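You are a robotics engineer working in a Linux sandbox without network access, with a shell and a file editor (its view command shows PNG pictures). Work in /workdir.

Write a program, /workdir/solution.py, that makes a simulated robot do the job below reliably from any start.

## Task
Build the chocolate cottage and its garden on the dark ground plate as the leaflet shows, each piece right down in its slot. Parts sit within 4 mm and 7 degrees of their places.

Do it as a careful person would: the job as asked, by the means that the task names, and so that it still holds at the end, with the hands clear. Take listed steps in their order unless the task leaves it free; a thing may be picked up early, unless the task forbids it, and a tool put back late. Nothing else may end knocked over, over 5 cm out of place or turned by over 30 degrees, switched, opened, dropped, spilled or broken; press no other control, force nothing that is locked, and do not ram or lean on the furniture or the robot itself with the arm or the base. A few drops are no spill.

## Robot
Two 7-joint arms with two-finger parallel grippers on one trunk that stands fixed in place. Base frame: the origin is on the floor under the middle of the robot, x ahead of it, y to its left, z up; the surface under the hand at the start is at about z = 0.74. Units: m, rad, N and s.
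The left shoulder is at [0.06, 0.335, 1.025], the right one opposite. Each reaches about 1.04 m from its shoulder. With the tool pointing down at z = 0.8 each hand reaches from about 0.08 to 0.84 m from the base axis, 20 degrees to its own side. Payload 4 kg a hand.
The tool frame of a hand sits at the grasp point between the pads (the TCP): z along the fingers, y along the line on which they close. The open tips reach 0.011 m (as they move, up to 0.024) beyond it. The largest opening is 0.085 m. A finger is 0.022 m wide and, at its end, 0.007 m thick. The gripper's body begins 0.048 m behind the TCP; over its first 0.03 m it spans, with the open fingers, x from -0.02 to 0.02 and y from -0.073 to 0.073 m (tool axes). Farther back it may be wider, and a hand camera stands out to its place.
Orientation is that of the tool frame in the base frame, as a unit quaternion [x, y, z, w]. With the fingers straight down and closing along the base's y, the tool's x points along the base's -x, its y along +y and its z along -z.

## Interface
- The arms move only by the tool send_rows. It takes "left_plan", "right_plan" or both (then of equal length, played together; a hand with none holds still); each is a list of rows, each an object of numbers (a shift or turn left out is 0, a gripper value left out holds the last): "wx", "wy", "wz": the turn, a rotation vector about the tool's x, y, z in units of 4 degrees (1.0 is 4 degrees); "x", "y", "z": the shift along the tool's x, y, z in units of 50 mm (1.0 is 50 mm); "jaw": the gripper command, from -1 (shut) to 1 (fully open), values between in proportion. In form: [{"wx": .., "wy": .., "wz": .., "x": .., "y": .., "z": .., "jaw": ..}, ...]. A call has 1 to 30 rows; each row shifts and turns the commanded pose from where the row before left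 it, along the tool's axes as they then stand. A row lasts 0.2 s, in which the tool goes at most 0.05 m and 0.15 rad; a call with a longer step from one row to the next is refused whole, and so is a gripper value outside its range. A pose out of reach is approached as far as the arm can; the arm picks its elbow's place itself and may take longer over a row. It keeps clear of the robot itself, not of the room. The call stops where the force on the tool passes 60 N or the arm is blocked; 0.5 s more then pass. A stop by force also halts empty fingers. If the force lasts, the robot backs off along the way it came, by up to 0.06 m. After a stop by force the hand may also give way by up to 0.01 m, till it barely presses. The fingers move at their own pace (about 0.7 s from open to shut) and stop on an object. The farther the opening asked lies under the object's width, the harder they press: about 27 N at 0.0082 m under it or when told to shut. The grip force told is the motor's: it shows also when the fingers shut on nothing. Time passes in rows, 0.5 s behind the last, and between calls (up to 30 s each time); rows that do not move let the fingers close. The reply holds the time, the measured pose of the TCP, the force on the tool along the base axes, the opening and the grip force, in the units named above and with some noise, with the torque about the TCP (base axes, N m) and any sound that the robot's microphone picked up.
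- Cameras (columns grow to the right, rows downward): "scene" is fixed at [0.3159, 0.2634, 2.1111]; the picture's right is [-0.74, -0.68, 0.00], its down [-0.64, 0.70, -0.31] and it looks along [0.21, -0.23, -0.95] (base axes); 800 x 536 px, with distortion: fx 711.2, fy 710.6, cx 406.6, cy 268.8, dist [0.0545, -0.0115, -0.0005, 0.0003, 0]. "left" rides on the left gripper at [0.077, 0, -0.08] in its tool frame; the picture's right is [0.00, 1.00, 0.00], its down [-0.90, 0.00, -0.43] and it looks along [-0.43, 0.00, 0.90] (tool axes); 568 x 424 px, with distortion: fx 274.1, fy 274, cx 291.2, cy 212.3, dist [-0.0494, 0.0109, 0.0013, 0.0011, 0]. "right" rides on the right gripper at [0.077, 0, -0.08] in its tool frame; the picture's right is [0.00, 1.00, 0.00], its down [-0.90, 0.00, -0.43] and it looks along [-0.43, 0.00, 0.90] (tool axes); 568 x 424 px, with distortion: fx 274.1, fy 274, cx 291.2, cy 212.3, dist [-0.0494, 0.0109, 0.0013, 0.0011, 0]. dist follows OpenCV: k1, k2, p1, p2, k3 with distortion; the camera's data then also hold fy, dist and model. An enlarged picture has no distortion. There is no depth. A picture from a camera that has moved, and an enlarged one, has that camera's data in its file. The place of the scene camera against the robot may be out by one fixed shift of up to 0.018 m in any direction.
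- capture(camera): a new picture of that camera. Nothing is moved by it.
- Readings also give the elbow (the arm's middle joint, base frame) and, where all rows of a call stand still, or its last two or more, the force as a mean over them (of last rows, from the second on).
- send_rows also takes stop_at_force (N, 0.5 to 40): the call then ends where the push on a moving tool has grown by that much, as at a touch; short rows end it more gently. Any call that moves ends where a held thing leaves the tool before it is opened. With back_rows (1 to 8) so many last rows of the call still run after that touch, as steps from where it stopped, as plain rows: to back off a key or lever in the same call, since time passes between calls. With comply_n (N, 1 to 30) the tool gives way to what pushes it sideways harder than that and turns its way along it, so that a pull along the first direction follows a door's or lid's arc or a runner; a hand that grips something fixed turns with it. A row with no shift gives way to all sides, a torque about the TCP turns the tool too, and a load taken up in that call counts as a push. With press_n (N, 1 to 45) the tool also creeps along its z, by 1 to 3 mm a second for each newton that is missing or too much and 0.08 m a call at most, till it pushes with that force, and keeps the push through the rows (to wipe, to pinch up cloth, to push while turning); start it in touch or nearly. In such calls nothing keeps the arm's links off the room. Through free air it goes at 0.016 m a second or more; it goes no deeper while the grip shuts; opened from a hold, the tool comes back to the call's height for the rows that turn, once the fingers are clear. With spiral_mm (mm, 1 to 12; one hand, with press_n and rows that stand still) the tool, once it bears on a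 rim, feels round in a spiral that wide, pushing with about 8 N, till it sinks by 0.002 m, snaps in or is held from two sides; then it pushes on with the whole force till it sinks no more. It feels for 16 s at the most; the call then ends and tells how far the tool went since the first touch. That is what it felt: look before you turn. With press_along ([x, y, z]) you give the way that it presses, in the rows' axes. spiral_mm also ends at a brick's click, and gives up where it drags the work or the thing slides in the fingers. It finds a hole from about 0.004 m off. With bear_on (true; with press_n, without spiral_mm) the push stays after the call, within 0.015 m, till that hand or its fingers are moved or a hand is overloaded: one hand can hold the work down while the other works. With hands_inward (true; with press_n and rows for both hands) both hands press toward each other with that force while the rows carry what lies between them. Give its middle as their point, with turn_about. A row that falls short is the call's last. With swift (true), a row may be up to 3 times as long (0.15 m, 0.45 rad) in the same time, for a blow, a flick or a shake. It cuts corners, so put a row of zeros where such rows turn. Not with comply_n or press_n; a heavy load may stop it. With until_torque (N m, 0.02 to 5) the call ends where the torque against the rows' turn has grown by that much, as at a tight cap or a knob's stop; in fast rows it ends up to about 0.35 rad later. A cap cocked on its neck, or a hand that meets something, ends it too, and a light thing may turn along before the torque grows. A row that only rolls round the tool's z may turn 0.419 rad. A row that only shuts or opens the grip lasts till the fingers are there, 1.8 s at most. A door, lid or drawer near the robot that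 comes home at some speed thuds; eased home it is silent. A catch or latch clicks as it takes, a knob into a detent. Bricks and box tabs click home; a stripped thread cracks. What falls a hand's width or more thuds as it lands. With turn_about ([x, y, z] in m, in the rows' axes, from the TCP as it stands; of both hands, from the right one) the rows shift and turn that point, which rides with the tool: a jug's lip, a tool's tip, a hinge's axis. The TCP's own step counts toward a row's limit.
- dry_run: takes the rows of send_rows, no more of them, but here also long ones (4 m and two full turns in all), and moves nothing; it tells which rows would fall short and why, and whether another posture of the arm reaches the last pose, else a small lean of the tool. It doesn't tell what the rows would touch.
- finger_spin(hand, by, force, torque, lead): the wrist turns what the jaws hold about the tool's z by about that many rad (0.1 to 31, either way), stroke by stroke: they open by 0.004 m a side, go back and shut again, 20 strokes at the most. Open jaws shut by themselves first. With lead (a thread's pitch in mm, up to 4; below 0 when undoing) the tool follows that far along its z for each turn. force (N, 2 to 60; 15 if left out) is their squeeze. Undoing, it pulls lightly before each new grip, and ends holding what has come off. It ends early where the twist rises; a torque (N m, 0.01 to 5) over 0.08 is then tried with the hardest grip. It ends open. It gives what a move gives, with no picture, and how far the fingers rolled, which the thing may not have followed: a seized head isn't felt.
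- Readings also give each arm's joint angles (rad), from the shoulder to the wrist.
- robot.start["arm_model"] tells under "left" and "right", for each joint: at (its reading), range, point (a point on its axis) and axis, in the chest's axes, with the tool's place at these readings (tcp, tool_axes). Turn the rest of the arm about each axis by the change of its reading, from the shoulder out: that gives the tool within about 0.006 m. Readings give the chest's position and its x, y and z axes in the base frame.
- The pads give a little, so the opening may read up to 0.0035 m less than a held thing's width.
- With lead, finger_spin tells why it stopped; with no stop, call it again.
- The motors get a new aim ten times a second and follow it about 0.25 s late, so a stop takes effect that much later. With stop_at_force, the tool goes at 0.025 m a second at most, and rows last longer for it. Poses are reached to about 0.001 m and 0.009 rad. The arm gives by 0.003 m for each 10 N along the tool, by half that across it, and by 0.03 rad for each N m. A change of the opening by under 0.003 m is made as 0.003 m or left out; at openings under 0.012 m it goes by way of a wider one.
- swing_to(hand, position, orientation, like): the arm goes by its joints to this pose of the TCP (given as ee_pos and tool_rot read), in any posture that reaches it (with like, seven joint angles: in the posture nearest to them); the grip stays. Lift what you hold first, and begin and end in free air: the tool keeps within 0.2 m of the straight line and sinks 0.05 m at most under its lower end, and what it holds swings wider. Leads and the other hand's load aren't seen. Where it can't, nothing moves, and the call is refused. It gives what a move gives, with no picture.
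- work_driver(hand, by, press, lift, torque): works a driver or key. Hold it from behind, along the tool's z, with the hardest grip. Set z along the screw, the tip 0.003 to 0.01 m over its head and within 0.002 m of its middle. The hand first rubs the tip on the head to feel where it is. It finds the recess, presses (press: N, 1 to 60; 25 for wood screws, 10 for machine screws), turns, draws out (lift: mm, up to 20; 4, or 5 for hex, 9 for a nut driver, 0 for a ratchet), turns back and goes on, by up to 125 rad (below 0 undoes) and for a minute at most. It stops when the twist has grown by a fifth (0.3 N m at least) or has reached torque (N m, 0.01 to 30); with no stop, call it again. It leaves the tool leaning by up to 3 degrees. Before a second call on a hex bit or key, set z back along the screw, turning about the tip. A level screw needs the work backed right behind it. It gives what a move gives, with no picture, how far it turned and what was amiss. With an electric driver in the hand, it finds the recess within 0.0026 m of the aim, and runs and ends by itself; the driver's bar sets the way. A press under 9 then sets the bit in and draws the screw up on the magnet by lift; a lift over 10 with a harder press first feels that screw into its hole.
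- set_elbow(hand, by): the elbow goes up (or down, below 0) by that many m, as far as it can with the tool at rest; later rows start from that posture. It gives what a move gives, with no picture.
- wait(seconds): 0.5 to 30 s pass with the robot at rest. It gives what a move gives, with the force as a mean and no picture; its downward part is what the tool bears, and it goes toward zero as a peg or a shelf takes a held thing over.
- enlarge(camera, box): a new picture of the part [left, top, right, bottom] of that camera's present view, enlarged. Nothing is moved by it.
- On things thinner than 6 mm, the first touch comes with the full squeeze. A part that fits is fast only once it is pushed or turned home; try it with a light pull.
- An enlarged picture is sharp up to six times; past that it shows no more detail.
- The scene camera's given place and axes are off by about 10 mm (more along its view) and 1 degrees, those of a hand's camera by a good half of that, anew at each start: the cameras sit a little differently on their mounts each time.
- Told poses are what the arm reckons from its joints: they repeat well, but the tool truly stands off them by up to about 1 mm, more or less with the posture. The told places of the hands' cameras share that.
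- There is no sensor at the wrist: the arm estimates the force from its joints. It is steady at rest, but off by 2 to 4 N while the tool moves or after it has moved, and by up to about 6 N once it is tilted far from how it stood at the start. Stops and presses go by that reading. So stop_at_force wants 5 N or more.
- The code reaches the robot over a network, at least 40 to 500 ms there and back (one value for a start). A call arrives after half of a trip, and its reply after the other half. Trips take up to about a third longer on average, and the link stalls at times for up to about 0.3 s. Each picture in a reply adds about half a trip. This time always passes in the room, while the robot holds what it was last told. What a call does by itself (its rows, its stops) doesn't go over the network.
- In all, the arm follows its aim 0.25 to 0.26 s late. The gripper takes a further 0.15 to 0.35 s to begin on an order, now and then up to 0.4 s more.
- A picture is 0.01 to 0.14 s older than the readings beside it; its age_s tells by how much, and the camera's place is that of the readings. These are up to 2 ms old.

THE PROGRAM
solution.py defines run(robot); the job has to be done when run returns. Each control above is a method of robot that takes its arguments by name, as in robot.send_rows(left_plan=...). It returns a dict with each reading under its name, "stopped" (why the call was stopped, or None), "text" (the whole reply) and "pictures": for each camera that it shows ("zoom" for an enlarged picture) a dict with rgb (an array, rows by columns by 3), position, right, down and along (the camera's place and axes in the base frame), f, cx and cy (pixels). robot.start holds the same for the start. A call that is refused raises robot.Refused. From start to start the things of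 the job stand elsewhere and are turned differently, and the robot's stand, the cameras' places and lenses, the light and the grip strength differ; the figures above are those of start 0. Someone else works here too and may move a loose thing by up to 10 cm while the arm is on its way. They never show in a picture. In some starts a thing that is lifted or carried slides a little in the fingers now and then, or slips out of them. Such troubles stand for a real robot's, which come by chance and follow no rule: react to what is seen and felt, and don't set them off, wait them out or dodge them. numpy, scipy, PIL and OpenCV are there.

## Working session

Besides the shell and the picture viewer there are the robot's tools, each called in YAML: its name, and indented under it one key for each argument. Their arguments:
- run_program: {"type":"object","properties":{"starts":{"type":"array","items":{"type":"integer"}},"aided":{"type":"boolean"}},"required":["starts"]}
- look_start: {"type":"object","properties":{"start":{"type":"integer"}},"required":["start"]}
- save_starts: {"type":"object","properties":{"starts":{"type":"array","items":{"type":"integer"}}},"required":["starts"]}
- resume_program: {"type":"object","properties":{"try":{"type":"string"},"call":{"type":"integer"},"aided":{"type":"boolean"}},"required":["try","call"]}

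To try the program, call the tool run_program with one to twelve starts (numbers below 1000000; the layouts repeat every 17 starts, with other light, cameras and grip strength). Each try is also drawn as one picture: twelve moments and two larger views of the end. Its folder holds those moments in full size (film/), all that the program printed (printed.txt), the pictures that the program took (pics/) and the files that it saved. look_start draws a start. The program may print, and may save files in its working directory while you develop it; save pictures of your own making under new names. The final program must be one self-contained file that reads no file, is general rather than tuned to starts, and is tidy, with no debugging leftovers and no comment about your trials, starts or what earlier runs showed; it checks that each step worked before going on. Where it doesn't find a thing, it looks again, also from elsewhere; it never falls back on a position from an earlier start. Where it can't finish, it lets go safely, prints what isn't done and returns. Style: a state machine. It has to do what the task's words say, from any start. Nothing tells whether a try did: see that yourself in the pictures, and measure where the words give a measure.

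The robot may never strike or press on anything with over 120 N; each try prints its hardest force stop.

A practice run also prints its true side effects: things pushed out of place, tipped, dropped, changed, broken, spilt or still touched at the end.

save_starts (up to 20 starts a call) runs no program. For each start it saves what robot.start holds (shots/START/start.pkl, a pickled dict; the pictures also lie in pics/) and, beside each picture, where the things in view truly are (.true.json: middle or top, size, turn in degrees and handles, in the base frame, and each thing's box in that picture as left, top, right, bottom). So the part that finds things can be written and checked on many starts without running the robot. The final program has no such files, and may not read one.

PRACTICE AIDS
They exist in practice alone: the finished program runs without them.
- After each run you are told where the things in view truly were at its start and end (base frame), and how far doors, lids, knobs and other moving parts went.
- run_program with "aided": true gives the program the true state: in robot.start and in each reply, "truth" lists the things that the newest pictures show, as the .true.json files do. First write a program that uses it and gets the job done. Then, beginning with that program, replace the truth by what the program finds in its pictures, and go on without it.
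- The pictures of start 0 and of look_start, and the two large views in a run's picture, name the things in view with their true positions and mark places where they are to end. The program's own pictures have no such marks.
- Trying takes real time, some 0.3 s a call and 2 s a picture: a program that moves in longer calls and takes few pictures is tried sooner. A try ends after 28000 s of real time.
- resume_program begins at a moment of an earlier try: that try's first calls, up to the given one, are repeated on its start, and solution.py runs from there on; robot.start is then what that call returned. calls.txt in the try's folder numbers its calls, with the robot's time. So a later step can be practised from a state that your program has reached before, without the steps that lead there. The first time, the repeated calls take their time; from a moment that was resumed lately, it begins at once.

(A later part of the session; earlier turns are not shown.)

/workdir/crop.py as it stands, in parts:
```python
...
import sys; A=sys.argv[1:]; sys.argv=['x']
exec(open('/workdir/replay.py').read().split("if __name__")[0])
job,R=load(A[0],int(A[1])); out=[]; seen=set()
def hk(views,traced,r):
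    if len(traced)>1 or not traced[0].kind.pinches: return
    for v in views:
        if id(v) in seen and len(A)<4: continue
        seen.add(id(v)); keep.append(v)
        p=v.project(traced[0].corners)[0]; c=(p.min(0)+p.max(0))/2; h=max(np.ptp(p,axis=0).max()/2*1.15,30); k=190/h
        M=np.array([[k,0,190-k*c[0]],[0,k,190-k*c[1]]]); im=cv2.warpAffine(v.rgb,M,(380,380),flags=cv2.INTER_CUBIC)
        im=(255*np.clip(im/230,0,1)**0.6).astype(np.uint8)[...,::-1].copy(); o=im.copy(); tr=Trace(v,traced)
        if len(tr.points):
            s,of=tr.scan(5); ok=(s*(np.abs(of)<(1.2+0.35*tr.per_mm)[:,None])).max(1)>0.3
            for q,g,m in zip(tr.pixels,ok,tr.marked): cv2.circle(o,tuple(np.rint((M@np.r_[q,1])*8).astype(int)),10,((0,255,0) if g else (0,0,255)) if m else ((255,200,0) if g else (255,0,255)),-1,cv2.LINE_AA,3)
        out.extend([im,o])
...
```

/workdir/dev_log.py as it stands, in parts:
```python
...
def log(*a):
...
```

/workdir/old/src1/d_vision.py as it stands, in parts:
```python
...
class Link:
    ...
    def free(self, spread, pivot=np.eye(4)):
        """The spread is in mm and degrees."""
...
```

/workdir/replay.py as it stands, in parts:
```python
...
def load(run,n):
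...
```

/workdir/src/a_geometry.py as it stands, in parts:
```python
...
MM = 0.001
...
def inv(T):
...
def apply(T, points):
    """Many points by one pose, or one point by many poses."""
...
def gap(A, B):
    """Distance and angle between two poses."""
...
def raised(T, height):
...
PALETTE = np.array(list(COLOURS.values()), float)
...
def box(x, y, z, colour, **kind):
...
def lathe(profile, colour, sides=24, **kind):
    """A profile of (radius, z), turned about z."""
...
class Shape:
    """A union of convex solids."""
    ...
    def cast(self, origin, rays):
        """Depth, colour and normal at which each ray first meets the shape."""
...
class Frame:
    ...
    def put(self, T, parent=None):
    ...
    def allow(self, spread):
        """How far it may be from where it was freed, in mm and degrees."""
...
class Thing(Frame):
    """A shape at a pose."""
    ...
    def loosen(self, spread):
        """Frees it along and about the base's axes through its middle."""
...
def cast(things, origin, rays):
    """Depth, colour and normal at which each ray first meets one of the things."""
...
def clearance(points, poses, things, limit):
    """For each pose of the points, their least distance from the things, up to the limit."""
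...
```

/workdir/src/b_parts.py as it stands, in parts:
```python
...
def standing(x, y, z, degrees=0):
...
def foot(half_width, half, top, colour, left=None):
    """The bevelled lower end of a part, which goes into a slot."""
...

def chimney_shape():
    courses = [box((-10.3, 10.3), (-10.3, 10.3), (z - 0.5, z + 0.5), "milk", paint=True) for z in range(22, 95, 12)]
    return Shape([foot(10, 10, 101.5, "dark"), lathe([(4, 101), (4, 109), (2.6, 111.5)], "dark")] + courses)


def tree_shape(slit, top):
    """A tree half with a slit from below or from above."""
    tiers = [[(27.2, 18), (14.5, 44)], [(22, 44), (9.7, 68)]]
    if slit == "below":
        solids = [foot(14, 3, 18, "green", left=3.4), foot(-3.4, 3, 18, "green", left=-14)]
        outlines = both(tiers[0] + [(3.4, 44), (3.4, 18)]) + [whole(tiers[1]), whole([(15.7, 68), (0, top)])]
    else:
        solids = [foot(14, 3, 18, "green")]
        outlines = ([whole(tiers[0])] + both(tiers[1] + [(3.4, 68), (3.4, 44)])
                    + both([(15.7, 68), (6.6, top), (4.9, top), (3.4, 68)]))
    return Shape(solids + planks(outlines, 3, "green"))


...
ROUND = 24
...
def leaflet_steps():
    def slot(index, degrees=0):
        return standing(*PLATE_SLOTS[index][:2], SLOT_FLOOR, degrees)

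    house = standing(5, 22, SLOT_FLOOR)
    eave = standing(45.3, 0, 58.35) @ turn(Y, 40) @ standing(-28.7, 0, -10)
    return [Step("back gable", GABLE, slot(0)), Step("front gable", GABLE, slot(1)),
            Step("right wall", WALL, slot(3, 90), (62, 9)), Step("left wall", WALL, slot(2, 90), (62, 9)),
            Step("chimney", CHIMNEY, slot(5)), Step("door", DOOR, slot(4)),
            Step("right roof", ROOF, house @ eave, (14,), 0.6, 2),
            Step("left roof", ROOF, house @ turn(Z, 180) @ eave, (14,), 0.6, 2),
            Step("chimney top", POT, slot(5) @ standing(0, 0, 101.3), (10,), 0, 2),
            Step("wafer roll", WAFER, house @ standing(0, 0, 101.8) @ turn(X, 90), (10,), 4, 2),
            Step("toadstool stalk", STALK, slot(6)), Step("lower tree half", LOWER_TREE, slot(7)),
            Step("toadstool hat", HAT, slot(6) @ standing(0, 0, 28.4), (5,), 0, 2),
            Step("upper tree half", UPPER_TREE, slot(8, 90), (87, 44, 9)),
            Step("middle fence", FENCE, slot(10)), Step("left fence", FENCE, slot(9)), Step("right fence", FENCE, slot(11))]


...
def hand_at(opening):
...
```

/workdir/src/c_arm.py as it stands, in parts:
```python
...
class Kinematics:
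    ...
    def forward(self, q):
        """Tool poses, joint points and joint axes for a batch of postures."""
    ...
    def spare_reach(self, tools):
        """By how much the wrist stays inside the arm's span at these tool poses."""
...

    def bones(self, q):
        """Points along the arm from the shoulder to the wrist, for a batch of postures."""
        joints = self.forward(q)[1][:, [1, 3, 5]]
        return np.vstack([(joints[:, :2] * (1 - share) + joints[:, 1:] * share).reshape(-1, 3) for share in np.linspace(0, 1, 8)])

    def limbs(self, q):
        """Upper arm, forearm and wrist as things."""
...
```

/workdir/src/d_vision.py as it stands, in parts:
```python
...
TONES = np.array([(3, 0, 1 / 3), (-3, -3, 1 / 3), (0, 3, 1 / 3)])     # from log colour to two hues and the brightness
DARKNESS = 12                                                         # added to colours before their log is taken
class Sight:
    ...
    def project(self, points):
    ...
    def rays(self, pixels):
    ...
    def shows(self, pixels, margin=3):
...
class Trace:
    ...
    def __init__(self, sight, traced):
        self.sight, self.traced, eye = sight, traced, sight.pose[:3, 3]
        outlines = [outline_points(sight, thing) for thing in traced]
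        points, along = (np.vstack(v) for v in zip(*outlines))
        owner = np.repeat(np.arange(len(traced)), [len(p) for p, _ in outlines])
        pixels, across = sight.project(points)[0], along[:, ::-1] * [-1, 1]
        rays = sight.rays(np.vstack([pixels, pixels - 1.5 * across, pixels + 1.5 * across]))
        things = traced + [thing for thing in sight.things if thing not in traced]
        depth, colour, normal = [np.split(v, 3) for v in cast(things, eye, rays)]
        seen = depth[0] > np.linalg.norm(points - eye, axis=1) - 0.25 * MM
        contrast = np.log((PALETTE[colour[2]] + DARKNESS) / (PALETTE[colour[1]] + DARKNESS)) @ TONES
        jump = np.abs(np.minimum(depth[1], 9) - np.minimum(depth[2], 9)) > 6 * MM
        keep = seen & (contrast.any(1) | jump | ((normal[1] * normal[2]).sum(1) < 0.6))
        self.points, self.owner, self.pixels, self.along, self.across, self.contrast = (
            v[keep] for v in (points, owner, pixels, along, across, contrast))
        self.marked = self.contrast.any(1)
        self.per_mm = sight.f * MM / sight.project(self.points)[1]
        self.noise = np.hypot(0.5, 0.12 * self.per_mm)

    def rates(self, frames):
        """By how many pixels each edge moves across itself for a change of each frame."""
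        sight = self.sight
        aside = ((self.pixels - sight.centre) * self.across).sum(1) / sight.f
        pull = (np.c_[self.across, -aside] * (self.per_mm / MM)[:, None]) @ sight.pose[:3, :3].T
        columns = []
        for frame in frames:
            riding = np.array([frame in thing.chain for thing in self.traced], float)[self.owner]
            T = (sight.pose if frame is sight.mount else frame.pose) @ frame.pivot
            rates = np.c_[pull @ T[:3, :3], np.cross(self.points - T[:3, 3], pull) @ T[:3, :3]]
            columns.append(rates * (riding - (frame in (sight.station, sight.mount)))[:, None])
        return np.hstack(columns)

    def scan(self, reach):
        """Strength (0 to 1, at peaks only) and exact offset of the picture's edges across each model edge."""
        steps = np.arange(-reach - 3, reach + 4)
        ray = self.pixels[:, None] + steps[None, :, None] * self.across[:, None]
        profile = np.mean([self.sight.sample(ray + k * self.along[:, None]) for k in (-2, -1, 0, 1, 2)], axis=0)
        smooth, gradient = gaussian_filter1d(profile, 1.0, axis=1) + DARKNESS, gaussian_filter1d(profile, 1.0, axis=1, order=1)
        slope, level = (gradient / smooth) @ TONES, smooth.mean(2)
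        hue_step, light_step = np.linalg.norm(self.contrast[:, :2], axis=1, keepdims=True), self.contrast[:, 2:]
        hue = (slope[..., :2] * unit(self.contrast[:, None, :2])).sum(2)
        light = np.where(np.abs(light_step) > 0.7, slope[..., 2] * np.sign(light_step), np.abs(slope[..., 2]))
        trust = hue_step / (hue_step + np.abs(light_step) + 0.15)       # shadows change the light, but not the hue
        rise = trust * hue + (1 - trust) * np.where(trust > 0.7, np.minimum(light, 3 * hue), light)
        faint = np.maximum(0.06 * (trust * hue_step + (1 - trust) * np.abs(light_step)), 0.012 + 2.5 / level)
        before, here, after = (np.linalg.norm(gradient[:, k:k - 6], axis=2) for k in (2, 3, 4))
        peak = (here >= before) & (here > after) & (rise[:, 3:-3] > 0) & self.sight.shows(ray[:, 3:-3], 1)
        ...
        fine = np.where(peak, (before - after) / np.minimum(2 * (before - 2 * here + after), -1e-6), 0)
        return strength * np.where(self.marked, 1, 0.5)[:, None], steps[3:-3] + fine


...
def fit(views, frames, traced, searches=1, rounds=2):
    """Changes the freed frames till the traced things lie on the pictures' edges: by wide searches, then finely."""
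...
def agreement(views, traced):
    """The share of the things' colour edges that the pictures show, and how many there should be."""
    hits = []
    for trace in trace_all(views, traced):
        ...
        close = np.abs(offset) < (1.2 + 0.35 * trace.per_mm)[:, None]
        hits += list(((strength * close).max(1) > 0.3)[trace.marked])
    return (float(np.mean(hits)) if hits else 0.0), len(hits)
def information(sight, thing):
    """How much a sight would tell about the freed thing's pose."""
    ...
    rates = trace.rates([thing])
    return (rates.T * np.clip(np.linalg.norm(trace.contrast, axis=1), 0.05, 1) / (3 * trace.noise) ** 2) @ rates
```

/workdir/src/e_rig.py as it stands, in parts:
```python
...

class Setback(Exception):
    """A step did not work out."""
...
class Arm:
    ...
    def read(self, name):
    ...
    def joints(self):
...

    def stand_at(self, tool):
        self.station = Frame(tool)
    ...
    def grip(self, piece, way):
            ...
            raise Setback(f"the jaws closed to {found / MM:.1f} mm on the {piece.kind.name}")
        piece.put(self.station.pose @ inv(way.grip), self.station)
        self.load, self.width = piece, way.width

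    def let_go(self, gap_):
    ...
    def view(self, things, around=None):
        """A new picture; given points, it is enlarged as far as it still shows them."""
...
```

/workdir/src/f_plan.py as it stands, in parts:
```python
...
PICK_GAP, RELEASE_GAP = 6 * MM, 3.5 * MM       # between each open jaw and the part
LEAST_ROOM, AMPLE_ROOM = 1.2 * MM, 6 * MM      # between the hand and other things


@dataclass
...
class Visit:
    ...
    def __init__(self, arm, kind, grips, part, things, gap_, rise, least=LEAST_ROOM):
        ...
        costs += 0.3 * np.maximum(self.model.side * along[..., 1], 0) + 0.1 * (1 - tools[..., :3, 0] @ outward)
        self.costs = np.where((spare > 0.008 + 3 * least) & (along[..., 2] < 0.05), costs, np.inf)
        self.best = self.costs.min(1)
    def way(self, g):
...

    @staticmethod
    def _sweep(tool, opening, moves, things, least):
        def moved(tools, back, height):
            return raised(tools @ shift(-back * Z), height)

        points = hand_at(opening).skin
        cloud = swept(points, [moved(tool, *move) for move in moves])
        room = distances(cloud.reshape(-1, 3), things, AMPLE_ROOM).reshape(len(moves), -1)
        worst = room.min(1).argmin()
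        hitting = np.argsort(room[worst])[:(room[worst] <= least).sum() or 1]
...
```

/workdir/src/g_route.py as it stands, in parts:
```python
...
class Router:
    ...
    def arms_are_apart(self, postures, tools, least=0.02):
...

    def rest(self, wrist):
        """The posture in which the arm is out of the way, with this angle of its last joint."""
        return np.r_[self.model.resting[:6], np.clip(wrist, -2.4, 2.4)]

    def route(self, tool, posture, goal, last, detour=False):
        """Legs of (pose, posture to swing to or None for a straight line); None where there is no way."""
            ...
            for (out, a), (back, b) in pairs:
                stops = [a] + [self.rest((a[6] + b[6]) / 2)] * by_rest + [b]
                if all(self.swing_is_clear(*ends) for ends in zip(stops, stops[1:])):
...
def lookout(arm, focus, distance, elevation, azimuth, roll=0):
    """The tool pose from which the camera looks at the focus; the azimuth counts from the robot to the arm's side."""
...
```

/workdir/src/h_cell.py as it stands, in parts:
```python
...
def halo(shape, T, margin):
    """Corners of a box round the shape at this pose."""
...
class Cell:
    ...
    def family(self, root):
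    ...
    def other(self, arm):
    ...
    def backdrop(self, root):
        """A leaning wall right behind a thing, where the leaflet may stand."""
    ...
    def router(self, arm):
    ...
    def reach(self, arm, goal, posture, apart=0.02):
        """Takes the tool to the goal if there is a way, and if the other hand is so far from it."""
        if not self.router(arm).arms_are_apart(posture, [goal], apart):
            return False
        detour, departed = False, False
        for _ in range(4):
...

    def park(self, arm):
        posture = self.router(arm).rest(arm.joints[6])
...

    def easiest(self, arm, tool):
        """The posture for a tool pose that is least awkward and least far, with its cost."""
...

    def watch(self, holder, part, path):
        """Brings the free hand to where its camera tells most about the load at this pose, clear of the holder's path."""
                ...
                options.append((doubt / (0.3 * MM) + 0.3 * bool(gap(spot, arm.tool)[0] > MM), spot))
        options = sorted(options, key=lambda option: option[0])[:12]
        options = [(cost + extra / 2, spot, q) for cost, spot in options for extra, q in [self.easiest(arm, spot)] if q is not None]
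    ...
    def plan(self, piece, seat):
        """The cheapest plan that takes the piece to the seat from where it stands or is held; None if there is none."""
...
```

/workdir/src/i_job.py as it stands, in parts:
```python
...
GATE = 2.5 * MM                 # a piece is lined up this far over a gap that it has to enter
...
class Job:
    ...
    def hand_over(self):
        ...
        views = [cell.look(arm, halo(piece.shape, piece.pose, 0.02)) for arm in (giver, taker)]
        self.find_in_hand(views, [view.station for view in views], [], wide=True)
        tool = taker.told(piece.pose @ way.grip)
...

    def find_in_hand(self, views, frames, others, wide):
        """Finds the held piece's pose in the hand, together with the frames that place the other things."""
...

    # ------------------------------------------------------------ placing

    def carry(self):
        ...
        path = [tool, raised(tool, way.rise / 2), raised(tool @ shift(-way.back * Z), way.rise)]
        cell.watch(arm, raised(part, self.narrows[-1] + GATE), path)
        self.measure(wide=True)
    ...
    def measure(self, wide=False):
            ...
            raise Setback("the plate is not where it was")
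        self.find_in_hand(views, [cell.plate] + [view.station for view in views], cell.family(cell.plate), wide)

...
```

```bash
cd /workdir; python3 - <<'E'
p='src/d_vision.py'; s=open(p).read()
old=s[s.index("        rays = sight.rays(np.vstack([pixels, pixels - 1.5"):s.index("    def rates(")]
new='''        rays = sight.rays(np.vstack([pixels + aside * across for aside in (0, -0.9, 0.9, -3.2, 3.2)]))
        things = traced + [thing for thing in sight.things if thing not in traced]
        depth, colour, normal = [np.split(v, 5) for v in cast(things, eye, rays)]
        seen = depth[0] > np.linalg.norm(points - eye, axis=1) - 0.25 * MM
        contrast = np.log((PALETTE[colour[2]] + DARKNESS) / (PALETTE[colour[1]] + DARKNESS)) @ TONES
        jump = np.abs(np.minimum(depth[1], 9) - np.minimum(depth[2], 9)) > 6 * MM
        plain = contrast.any(1) & (colour[1] == colour[3]) & (colour[2] == colour[4])
        keep = seen & (contrast.any(1) | jump | ((normal[1] * normal[2]).sum(1) < 0.6))
        self.points, self.owner, self.pixels, self.along, self.across, self.contrast, self.plain = (
            v[keep] for v in (points, owner, pixels, along, across, contrast, plain))
        self.per_mm = sight.f * MM / sight.project(self.points)[1]
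        self.noise = np.hypot(0.5, 0.12 * self.per_mm)

'''
s=s.replace(old,new)
s=s.replace("np.where(self.marked, 1, 0.5)","np.where(self.plain, 1, 0.5)")
s=s.replace("[trace.marked]","[trace.plain]")
s=s.replace('''The share of the things' colour edges that''','''The share of the things' plain colour edges that''')
s=s.replace('''    return (rates.T * np.clip(np.linalg.norm(trace.contrast, axis=1), 0.05, 1) / (3 * trace.noise) ** 2) @ rates''','''    weight = np.clip(np.linalg.norm(trace.contrast, axis=1), 0.05, np.where(trace.plain, 1, 0.3))
    return (rates.T * weight / (3 * trace.noise) ** 2) @ rates''')
open(p,'w').write(s)
for p in ('replay.py','crop.py'):
    s=open(p).read().replace('tr.marked','tr.plain').replace(").max(1)>0.3",").max(1)>np.where(tr.plain,0.3,0.15)"); open(p,'w').write(s)

p='src/b_parts.py'; s=open(p).read()
old=s[s.index("def chimney_shape"):s.index("def tree_shape")]
new='''def chimney_shape():
    courses = [box((-10.4, 10.4), (-10.4, 10.4), (z - 0.1, z + 0.9), "milk", paint=True) for z in range(21, 95, 12)]
    return Shape([foot(10, 10, 101, "dark"), lathe([(4, 100), (4, 108.5), (2.8, 111)], "dark")] + courses)


'''
s=s.replace(old,new).replace("standing(0, 0, 101.3)","standing(0, 0, 101)")
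open(p,'w').write(s)

p='src/e_rig.py'; s=open(p).read()
s=s.replace('''        piece.put(self.station.pose @ inv(way.grip), self.station)
''','''        piece.put(self.station.pose @ inv(way.grip), self.station)
        piece.free(SLIPS[0], way.grip)
''')
s=s.replace('''class Setback(Exception):''','''# How far a held piece may be from where it was gripped, in the tool's axes: as a rule, and once it has slid.
SLIPS = [(1.3, 0.6, 1.3, 0.6, 1.3, 0.6), (3, 0.8, 3, 1, 5, 1), (8, 1, 8, 2, 14, 2)]


class Setback(Exception):''')
open(p,'w').write(s)

p='src/i_job.py'; s=open(p).read()
old=s[s.index("    def find_in_hand("):s.index("    # ------------------------------------------------------------ placing")]
new='''    def find_in_hand(self, views, frames, others):
        """Finds the held piece's pose in the hand, together with the frames that place the other things."""
        piece, verdicts = self.plan.piece, []
        before = piece.change
        for slid, spread in enumerate(SLIPS):
            piece.change = before
            fit(views, [piece.allow(spread)], [piece], searches=1 + slid, rounds=2)
            share, count = agreement(views, [piece])
            verdicts.append((share * min(count / 20, 1) - 0.07 * slid, slid, piece.change))
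            if max(verdicts)[0] > 0.93 - 0.07 * (slid + 1):
                break
        share, slid, piece.change = max(verdicts)
        if share < 0.4:
            piece.change = before
            raise Setback(f"the {piece.kind.name} is not seen in the hand")
        if slid:
            piece.free(SLIPS[0], inv(piece.local))
        fit(views, frames + [piece.allow(SLIPS[0])], others + [piece], searches=0)

'''
s=s.replace(old,new)
s=s.replace("[view.station for view in views], [], wide=True)","[view.station for view in views], [])")
s=s.replace("cell.family(cell.plate), wide)","cell.family(cell.plate))")
s=s.replace("cell.watch(arm, raised(part, self.narrows[-1] + GATE), path)","cell.watch(arm, [raised(part, self.narrows[-1] + GATE), piece.pose], path)")
open(p,'w').write(s)

p='src/f_plan.py'; s=open(p).read()
s=s.replace('''        self.costs = np.where((spare >''','''        costs += 5 * max(-self.model.side * part[1, 3] - ACROSS, 0)
        self.costs = np.where((spare >''')
s=s.replace('''LEAST_ROOM, AMPLE_ROOM = 1.2 * MM, 6 * MM      # between the hand and other things
''','''LEAST_ROOM, AMPLE_ROOM = 1.2 * MM, 6 * MM      # between the hand and other things
ACROSS = 0.17                                  # farther than this past the middle, a hand is on the other arm's side
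''')
open(p,'w').write(s)

p='src/h_cell.py'; s=open(p).read()
s=s.replace('''        if not self.router(arm).arms_are_apart(posture, [goal], apart):
            return False
''','''        hems_in = -arm.side * goal[1, 3] > ACROSS and not self.is_parked(self.other(arm))
        if hems_in or not self.router(arm).arms_are_apart(posture, [goal], apart):
            return False
''')
old=s[s.index("    def park("):s.index("    def easiest(")]
new='''    @staticmethod
    def is_parked(arm):
        return np.abs(arm.model.rest(arm.joints[6]) - arm.joints).max() < 0.2

    def park(self, arm):
        posture = arm.model.rest(arm.joints[6])
        return self.is_parked(arm) or self.reach(arm, arm.model.forward(posture)[0][0], posture)

'''
s=s.replace(old,new)
old=s[s.index("    def watch("):s.index("        options = sorted(options, key=lambda option: option[0])[:12]")]
new='''    def doubt_meter(self, holder, part):
        """A function that tells how unsure the load's corners are at this pose, for a pose of the watching hand."""
        arm, ghost = self.other(holder), Thing(holder.load.shape, part).loosen((1, 1, 1, 1, 1, 1))
        tool = part @ inv(holder.load.local)
        things = self.things + holder.forearm_at(tool) + [Thing(hand_at(holder.opening), tool)]
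        known = information(holder.sight(tool, things, 2), ghost) + np.diag((4 * ghost.spread) ** -2.0)
        known[5, 5] += 1e6 * (holder.load.kind.turns == ROUND)
        levers = [np.c_[np.eye(3), np.cross(corner - ghost.middle, np.eye(3))] for corner in apply(part, ghost.shape.frame)]

        def doubt(spot):
            covariance = np.linalg.inv(known + information(arm.sight(spot, things + [Thing(hand_at(arm.opening), spot)], 2), ghost))
            return np.sqrt(max(np.trace(lever @ covariance @ lever.T) for lever in levers))
        return doubt

    def watch(self, holder, part, path):
        """Brings the free hand to where its camera tells most about the load, here and at that pose, clear of the path."""
        arm, shape = self.other(holder), holder.load.shape
        busy = [Thing(hand_at(holder.opening + 2 * RELEASE_GAP), T) for T in path] + holder.forearm_at(path[0]) + holder.body
        there, here = self.doubt_meter(holder, part), self.doubt_meter(holder, holder.load.pose)
        outline, options = arm.outline, []
        spots = [lookout(arm, apply(part, shape.middle), *angles) for angles in product((0.23, 0.3), (30, 44, 60), range(-60, 121, 20))]
        for spot in [arm.tool] + spots:
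            sight = arm.sight(spot, [])
            if (arm.model.spare_reach(spot) > 0.03 and apply(spot, outline)[:, 2].min() > self.floor - 0.005
                    and sight.shows(sight.project(halo(shape, part, 0.03))[0]).all()
                    and clearance(outline, spot, busy + [self.backdrop(self.plate)], 0.04)[0] > 0.03):
                options.append(((there(spot) + 0.1 * here(spot)) / (0.3 * MM) + 0.3 * bool(gap(spot, arm.tool)[0] > MM), spot))
'''
s=s.replace(old,new)
open(p,'w').write(s)
p='src/i_job.py'; s=open(p).read()
s=s.replace("cell.watch(arm, [raised(part, self.narrows[-1] + GATE), piece.pose], path)","cell.watch(arm, raised(part, self.narrows[-1] + GATE), path)")
open(p,'w').write(s)
p='src/e_rig.py'; s=open(p).read()
s=s.replace('''    def stand_at(self, tool):''','''    def forearm_at(self, tool):
        """About where the forearm and the wrist would be with the tool at a pose near this one."""
        return [Thing(limb.shape, tool @ inv(self.tool) @ limb.pose) for limb in self.model.limbs(self.joints)[1:]]

    def stand_at(self, tool):''')
open(p,'w').write(s)
p='src/g_route.py'; s=open(p).read()
old=s[s.index("    def rest(self"):s.index("    def route(")]
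s=s.replace(old,'').replace("[self.rest(","[self.model.rest(")
open(p,'w').write(s)
p='src/c_arm.py'; s=open(p).read()
s=s.replace('''    def bones(self, q):''','''    def rest(self, wrist):
        """The posture in which the arm is out of the way, with this angle of its last joint."""
        return np.r_[self.resting[:6], np.clip(wrist, -2.4, 2.4)]

    def bones(self, q):''')
open(p,'w').write(s)
E
cat > /tmp/patch_state.py <<'E'
E
sed -i 's/^    return job,R$/    for a in job.cell.arms.values():\n        if a.load and a.load.spread is None: a.load.free(SLIPS[0],inv(a.load.local))\n    return job,R/' replay.py
cat > /tmp/t6.py <<'E'
import sys; A=sys.argv[1:]; sys.argv=['x']
exec(open('/workdir/replay.py').read().split("if __name__")[0])
job,R=load(A[0],int(A[1])); p=job.plan.piece; p.free(SLIPS[0],inv(p.local))
try:
    for _ in range(int(A[2])): job.state=getattr(job,job.state.name.lower())()
except (Setback,IndexError) as e: print('ENDED',repr(e))
E
python3 /tmp/t6.py 012_start1 41 2 | grep -E "agree|MEAS|END" | cut -c1-150; python3 /tmp/t6.py 012_start0 42 2 | grep -E "agree|MEAS|END" | cut -c1-150;  python3 /tmp/t6.py 012_start0 32 6 | grep -E "agree|MEAS|END" | cut -c1-150
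```

```text
      agree ground plate 0.95 n259 pic72 [-0.2 -0.2 -0.7  0.   0.  -0. ] [ 0.1 -0.  -0.2 -0.   0.   0. ]
      agree chimney 0.96 n90 pic72
    MEASURE h 115.9 stray 1.36 off [ -1.01  -0.77 115.91  -0.53  -0.04   0.38] inhand [-0.7  -0.12  1.15  0.53 -0.15  0.23] plate [705.94 -30.59 -64.4
      agree ground plate 0.96 n283 pic74 [-0.1 -0.3 -0.8  0.   0.  -0. ] [ 0.1 -0.  -0.1 -0.   0.   0. ]
      agree chimney 0.90 n40 pic74
    MEASURE h 16.6 stray 1.13 off [-1.05 -0.02 16.57 -0.08  0.18  0.48] inhand [ 0.05 -0.07  1.03  0.22 -0.25  0.03] plate [706.13 -30.49 -64.56]
      agree ground plate 0.96 n289 pic76 [-0.2 -0.4 -0.8  0.   0.  -0. ] [ 0.1 -0.  -0.1 -0.   0.   0. ]
      agree chimney 0.81 n54 pic76
      agree chimney 0.78 n46 pic76
    MEASURE h 12.8 stray 1.23 off [-0.76  0.95 12.81  0.46  0.15 -0.06] inhand [-0.06 -0.06  1.    0.22 -0.21 -0.  ] plate [706.08 -30.43 -64.54]
      agree ground plate 0.96 n263 pic78 [-0.2 -0.2 -0.8  0.   0.  -0. ] [ 0.1  0.  -0.2 -0.   0.   0. ]
      agree chimney 0.98 n82 pic78
    MEASURE h 118.2 stray 1.46 off [ -0.84   1.13 118.23   0.23  -0.31  -0.2 ] inhand [-0.66 -0.14  0.98  0.37 -0.15  0.29] plate [706.03 -30.5  -64.4
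ENDED IndexError('list index out of range')
      agree ground plate 0.93 n260 pic73 [-0.2 -0.5 -0.5  0.1 -0.1 -0. ] [ 0.2 -0.1 -0.4  0.   0.   0. ]
      agree chimney 0.94 n93 pic73
    MEASURE h 116.5 stray 2.32 off [ -2.3    0.28 116.52  -0.2    0.21   0.  ] inhand [ 1.72 -0.22  2.1   0.17  0.01  0.12] plate [721.7  -71.62 -95.3
      agree ground plate 0.91 n362 pic75 [-0.2 -0.6 -0.7  0.  -0.  -0. ] [ 0.2  0.  -0.4  0.   0.   0. ]
      agree chimney 0.52 n52 pic75
      agree chimney 0.52 n52 pic75
      agree chimney 0.51 n61 pic75
    MEASURE h 13.1 stray 1.35 off [ 0.34  1.3  13.09  0.33  0.3  -0.06] inhand [ 1.47 -0.15  1.43  0.05  0.49 -0.  ] plate [721.7  -71.5  -95.33]
      agree ground plate 0.92 n285 pic77 [-0.3 -0.6 -0.5  0.  -0.1  0. ] [ 0.2 -0.  -0.4  0.   0.1  0. ]
      agree chimney 0.77 n100 pic77
      agree chimney 0.79 n101 pic77
      agree chimney 0.79 n101 pic77
    MEASURE h 115.4 stray 1.43 off [  1.4    0.19 115.38   0.26  -0.15  -0.07] inhand [ 1.76 -0.22  2.03  0.09  0.04  0.05] plate [721.53 -71.66 -95.3
      agree ground plate 0.93 n359 pic79 [-0.2 -0.5 -0.7  0.  -0.  -0. ] [ 0.2  0.  -0.5  0.   0.   0. ]
      agree chimney 0.39 n62 pic79
      agree chimney 0.42 n55 pic79
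      agree chimney 0.43 n54 pic79
ENDED Setback('the chimney is not seen in the hand')
      agree ground plate 0.99 n538 pic58 [-0.1 -0.3 -0.5  0.  -0.  -0. ] [ 0.2  0.2 -0.4  0.   0.  -0. ]
      agree side wall 0.92 n137 pic58
    MEASURE h 116.0 stray 1.42 off [  0.66   0.41 116.03  -0.36   0.43  -0.16] inhand [-0.17 -0.38  0.05  0.4   0.24  0.33] plate [721.48 -71.84 -95.3
      agree ground plate 1.00 n660 pic60 [ 0.1 -0.3 -0.6  0.1 -0.  -0. ] [ 0.3  0.3 -0.2  0.1 -0.  -0. ]
      agree side wall 0.96 n142 pic60
    MEASURE h 64.8 stray 0.18 off [-0.16  0.06 64.85  0.08 -0.02 -0.01] inhand [ 0.   -0.36  0.17  0.38  0.15  0.19] plate [721.55 -71.7  -95.36]
      agree ground plate 0.94 n656 pic62 [ 0.1 -0.4 -0.8  0.  -0.1 -0. ] [ 0.3  0.3 -0.2  0.1 -0.1 -0. ]
      agree side wall 0.86 n118 pic62
    MEASURE h 12.2 stray 1.25 off [ 0.47  1.15 12.22  0.21 -0.04  0.03] inhand [ 0.1  -0.41  0.06  0.28  0.16  0.07] plate [721.51 -71.64 -95.35]
      agree ground plate 0.95 n656 pic64 [ 0.  -0.4 -0.8  0.  -0.1 -0. ] [ 0.3  0.3 -0.3  0.1 -0.  -0. ]
      agree side wall 0.86 n118 pic64
    MEASURE h 12.1 stray 1.25 off [ 0.42  1.16 12.07  0.27 -0.02  0.03] inhand [-0.05 -0.43  0.16  0.23  0.16  0.04] plate [721.48 -71.65 -95.34]
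      agree ground plate 0.94 n656 pic66 [-0.  -0.4 -0.7  0.  -0.1 -0. ] [ 0.3  0.2 -0.3  0.1 -0.  -0. ]
      agree side wall 0.88 n114 pic66
    MEASURE h 10.8 stray 0.42 off [-0.2   0.33 10.83  0.23 -0.1   0.08] inhand [ 0.1  -0.43  0.12  0.28  0.08  0.04] plate [721.48 -71.69 -95.35]
      agree ground plate 0.93 n595 pic68 [-0.  -0.4 -0.8  0.  -0.  -0. ] [ 0.3  0.3 -0.4  0.1 -0.  -0.1]
      agree side wall 0.79 n76 pic68
      agree side wall 0.81 n77 pic68
      agree side wall 0.81 n78 pic68
    MEASURE h -0.0 stray 0.19 off [-0.07  0.02 -0.04  0.46  0.06  0.06] inhand [-0.11 -0.5   0.23  0.09  0.23 -0.04] plate [721.48 -71.73 -95.33]
```

```bash
cd /workdir; ls; wc -l src/*.py
```

```text
build.py
cal0.pkl
crop.py
dev_cal.py
dev_core.py
dev_find.py
dev_ident.py
dev_log.py
dev_m1.py
dev_m2.py
dev_m3.py
dev_m4.py
dev_pad.py
dev_plan.py
dev_rect.py
exp1.py
exp2.py
exp3.py
exp_head.py
lib0.py
mont.py
old
pics
replay.py
runs
shots
sm.py
solution.py
src
start0
truth.py
v
vw.py
  287 src/a_geometry.py
  222 src/b_parts.py
   94 src/c_arm.py
  186 src/d_vision.py
   95 src/d_vision2.py
  168 src/e_rig.py
  226 src/f_plan.py
   63 src/g_route.py
  284 src/h_cell.py
  307 src/i_job.py
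 1932 total
```

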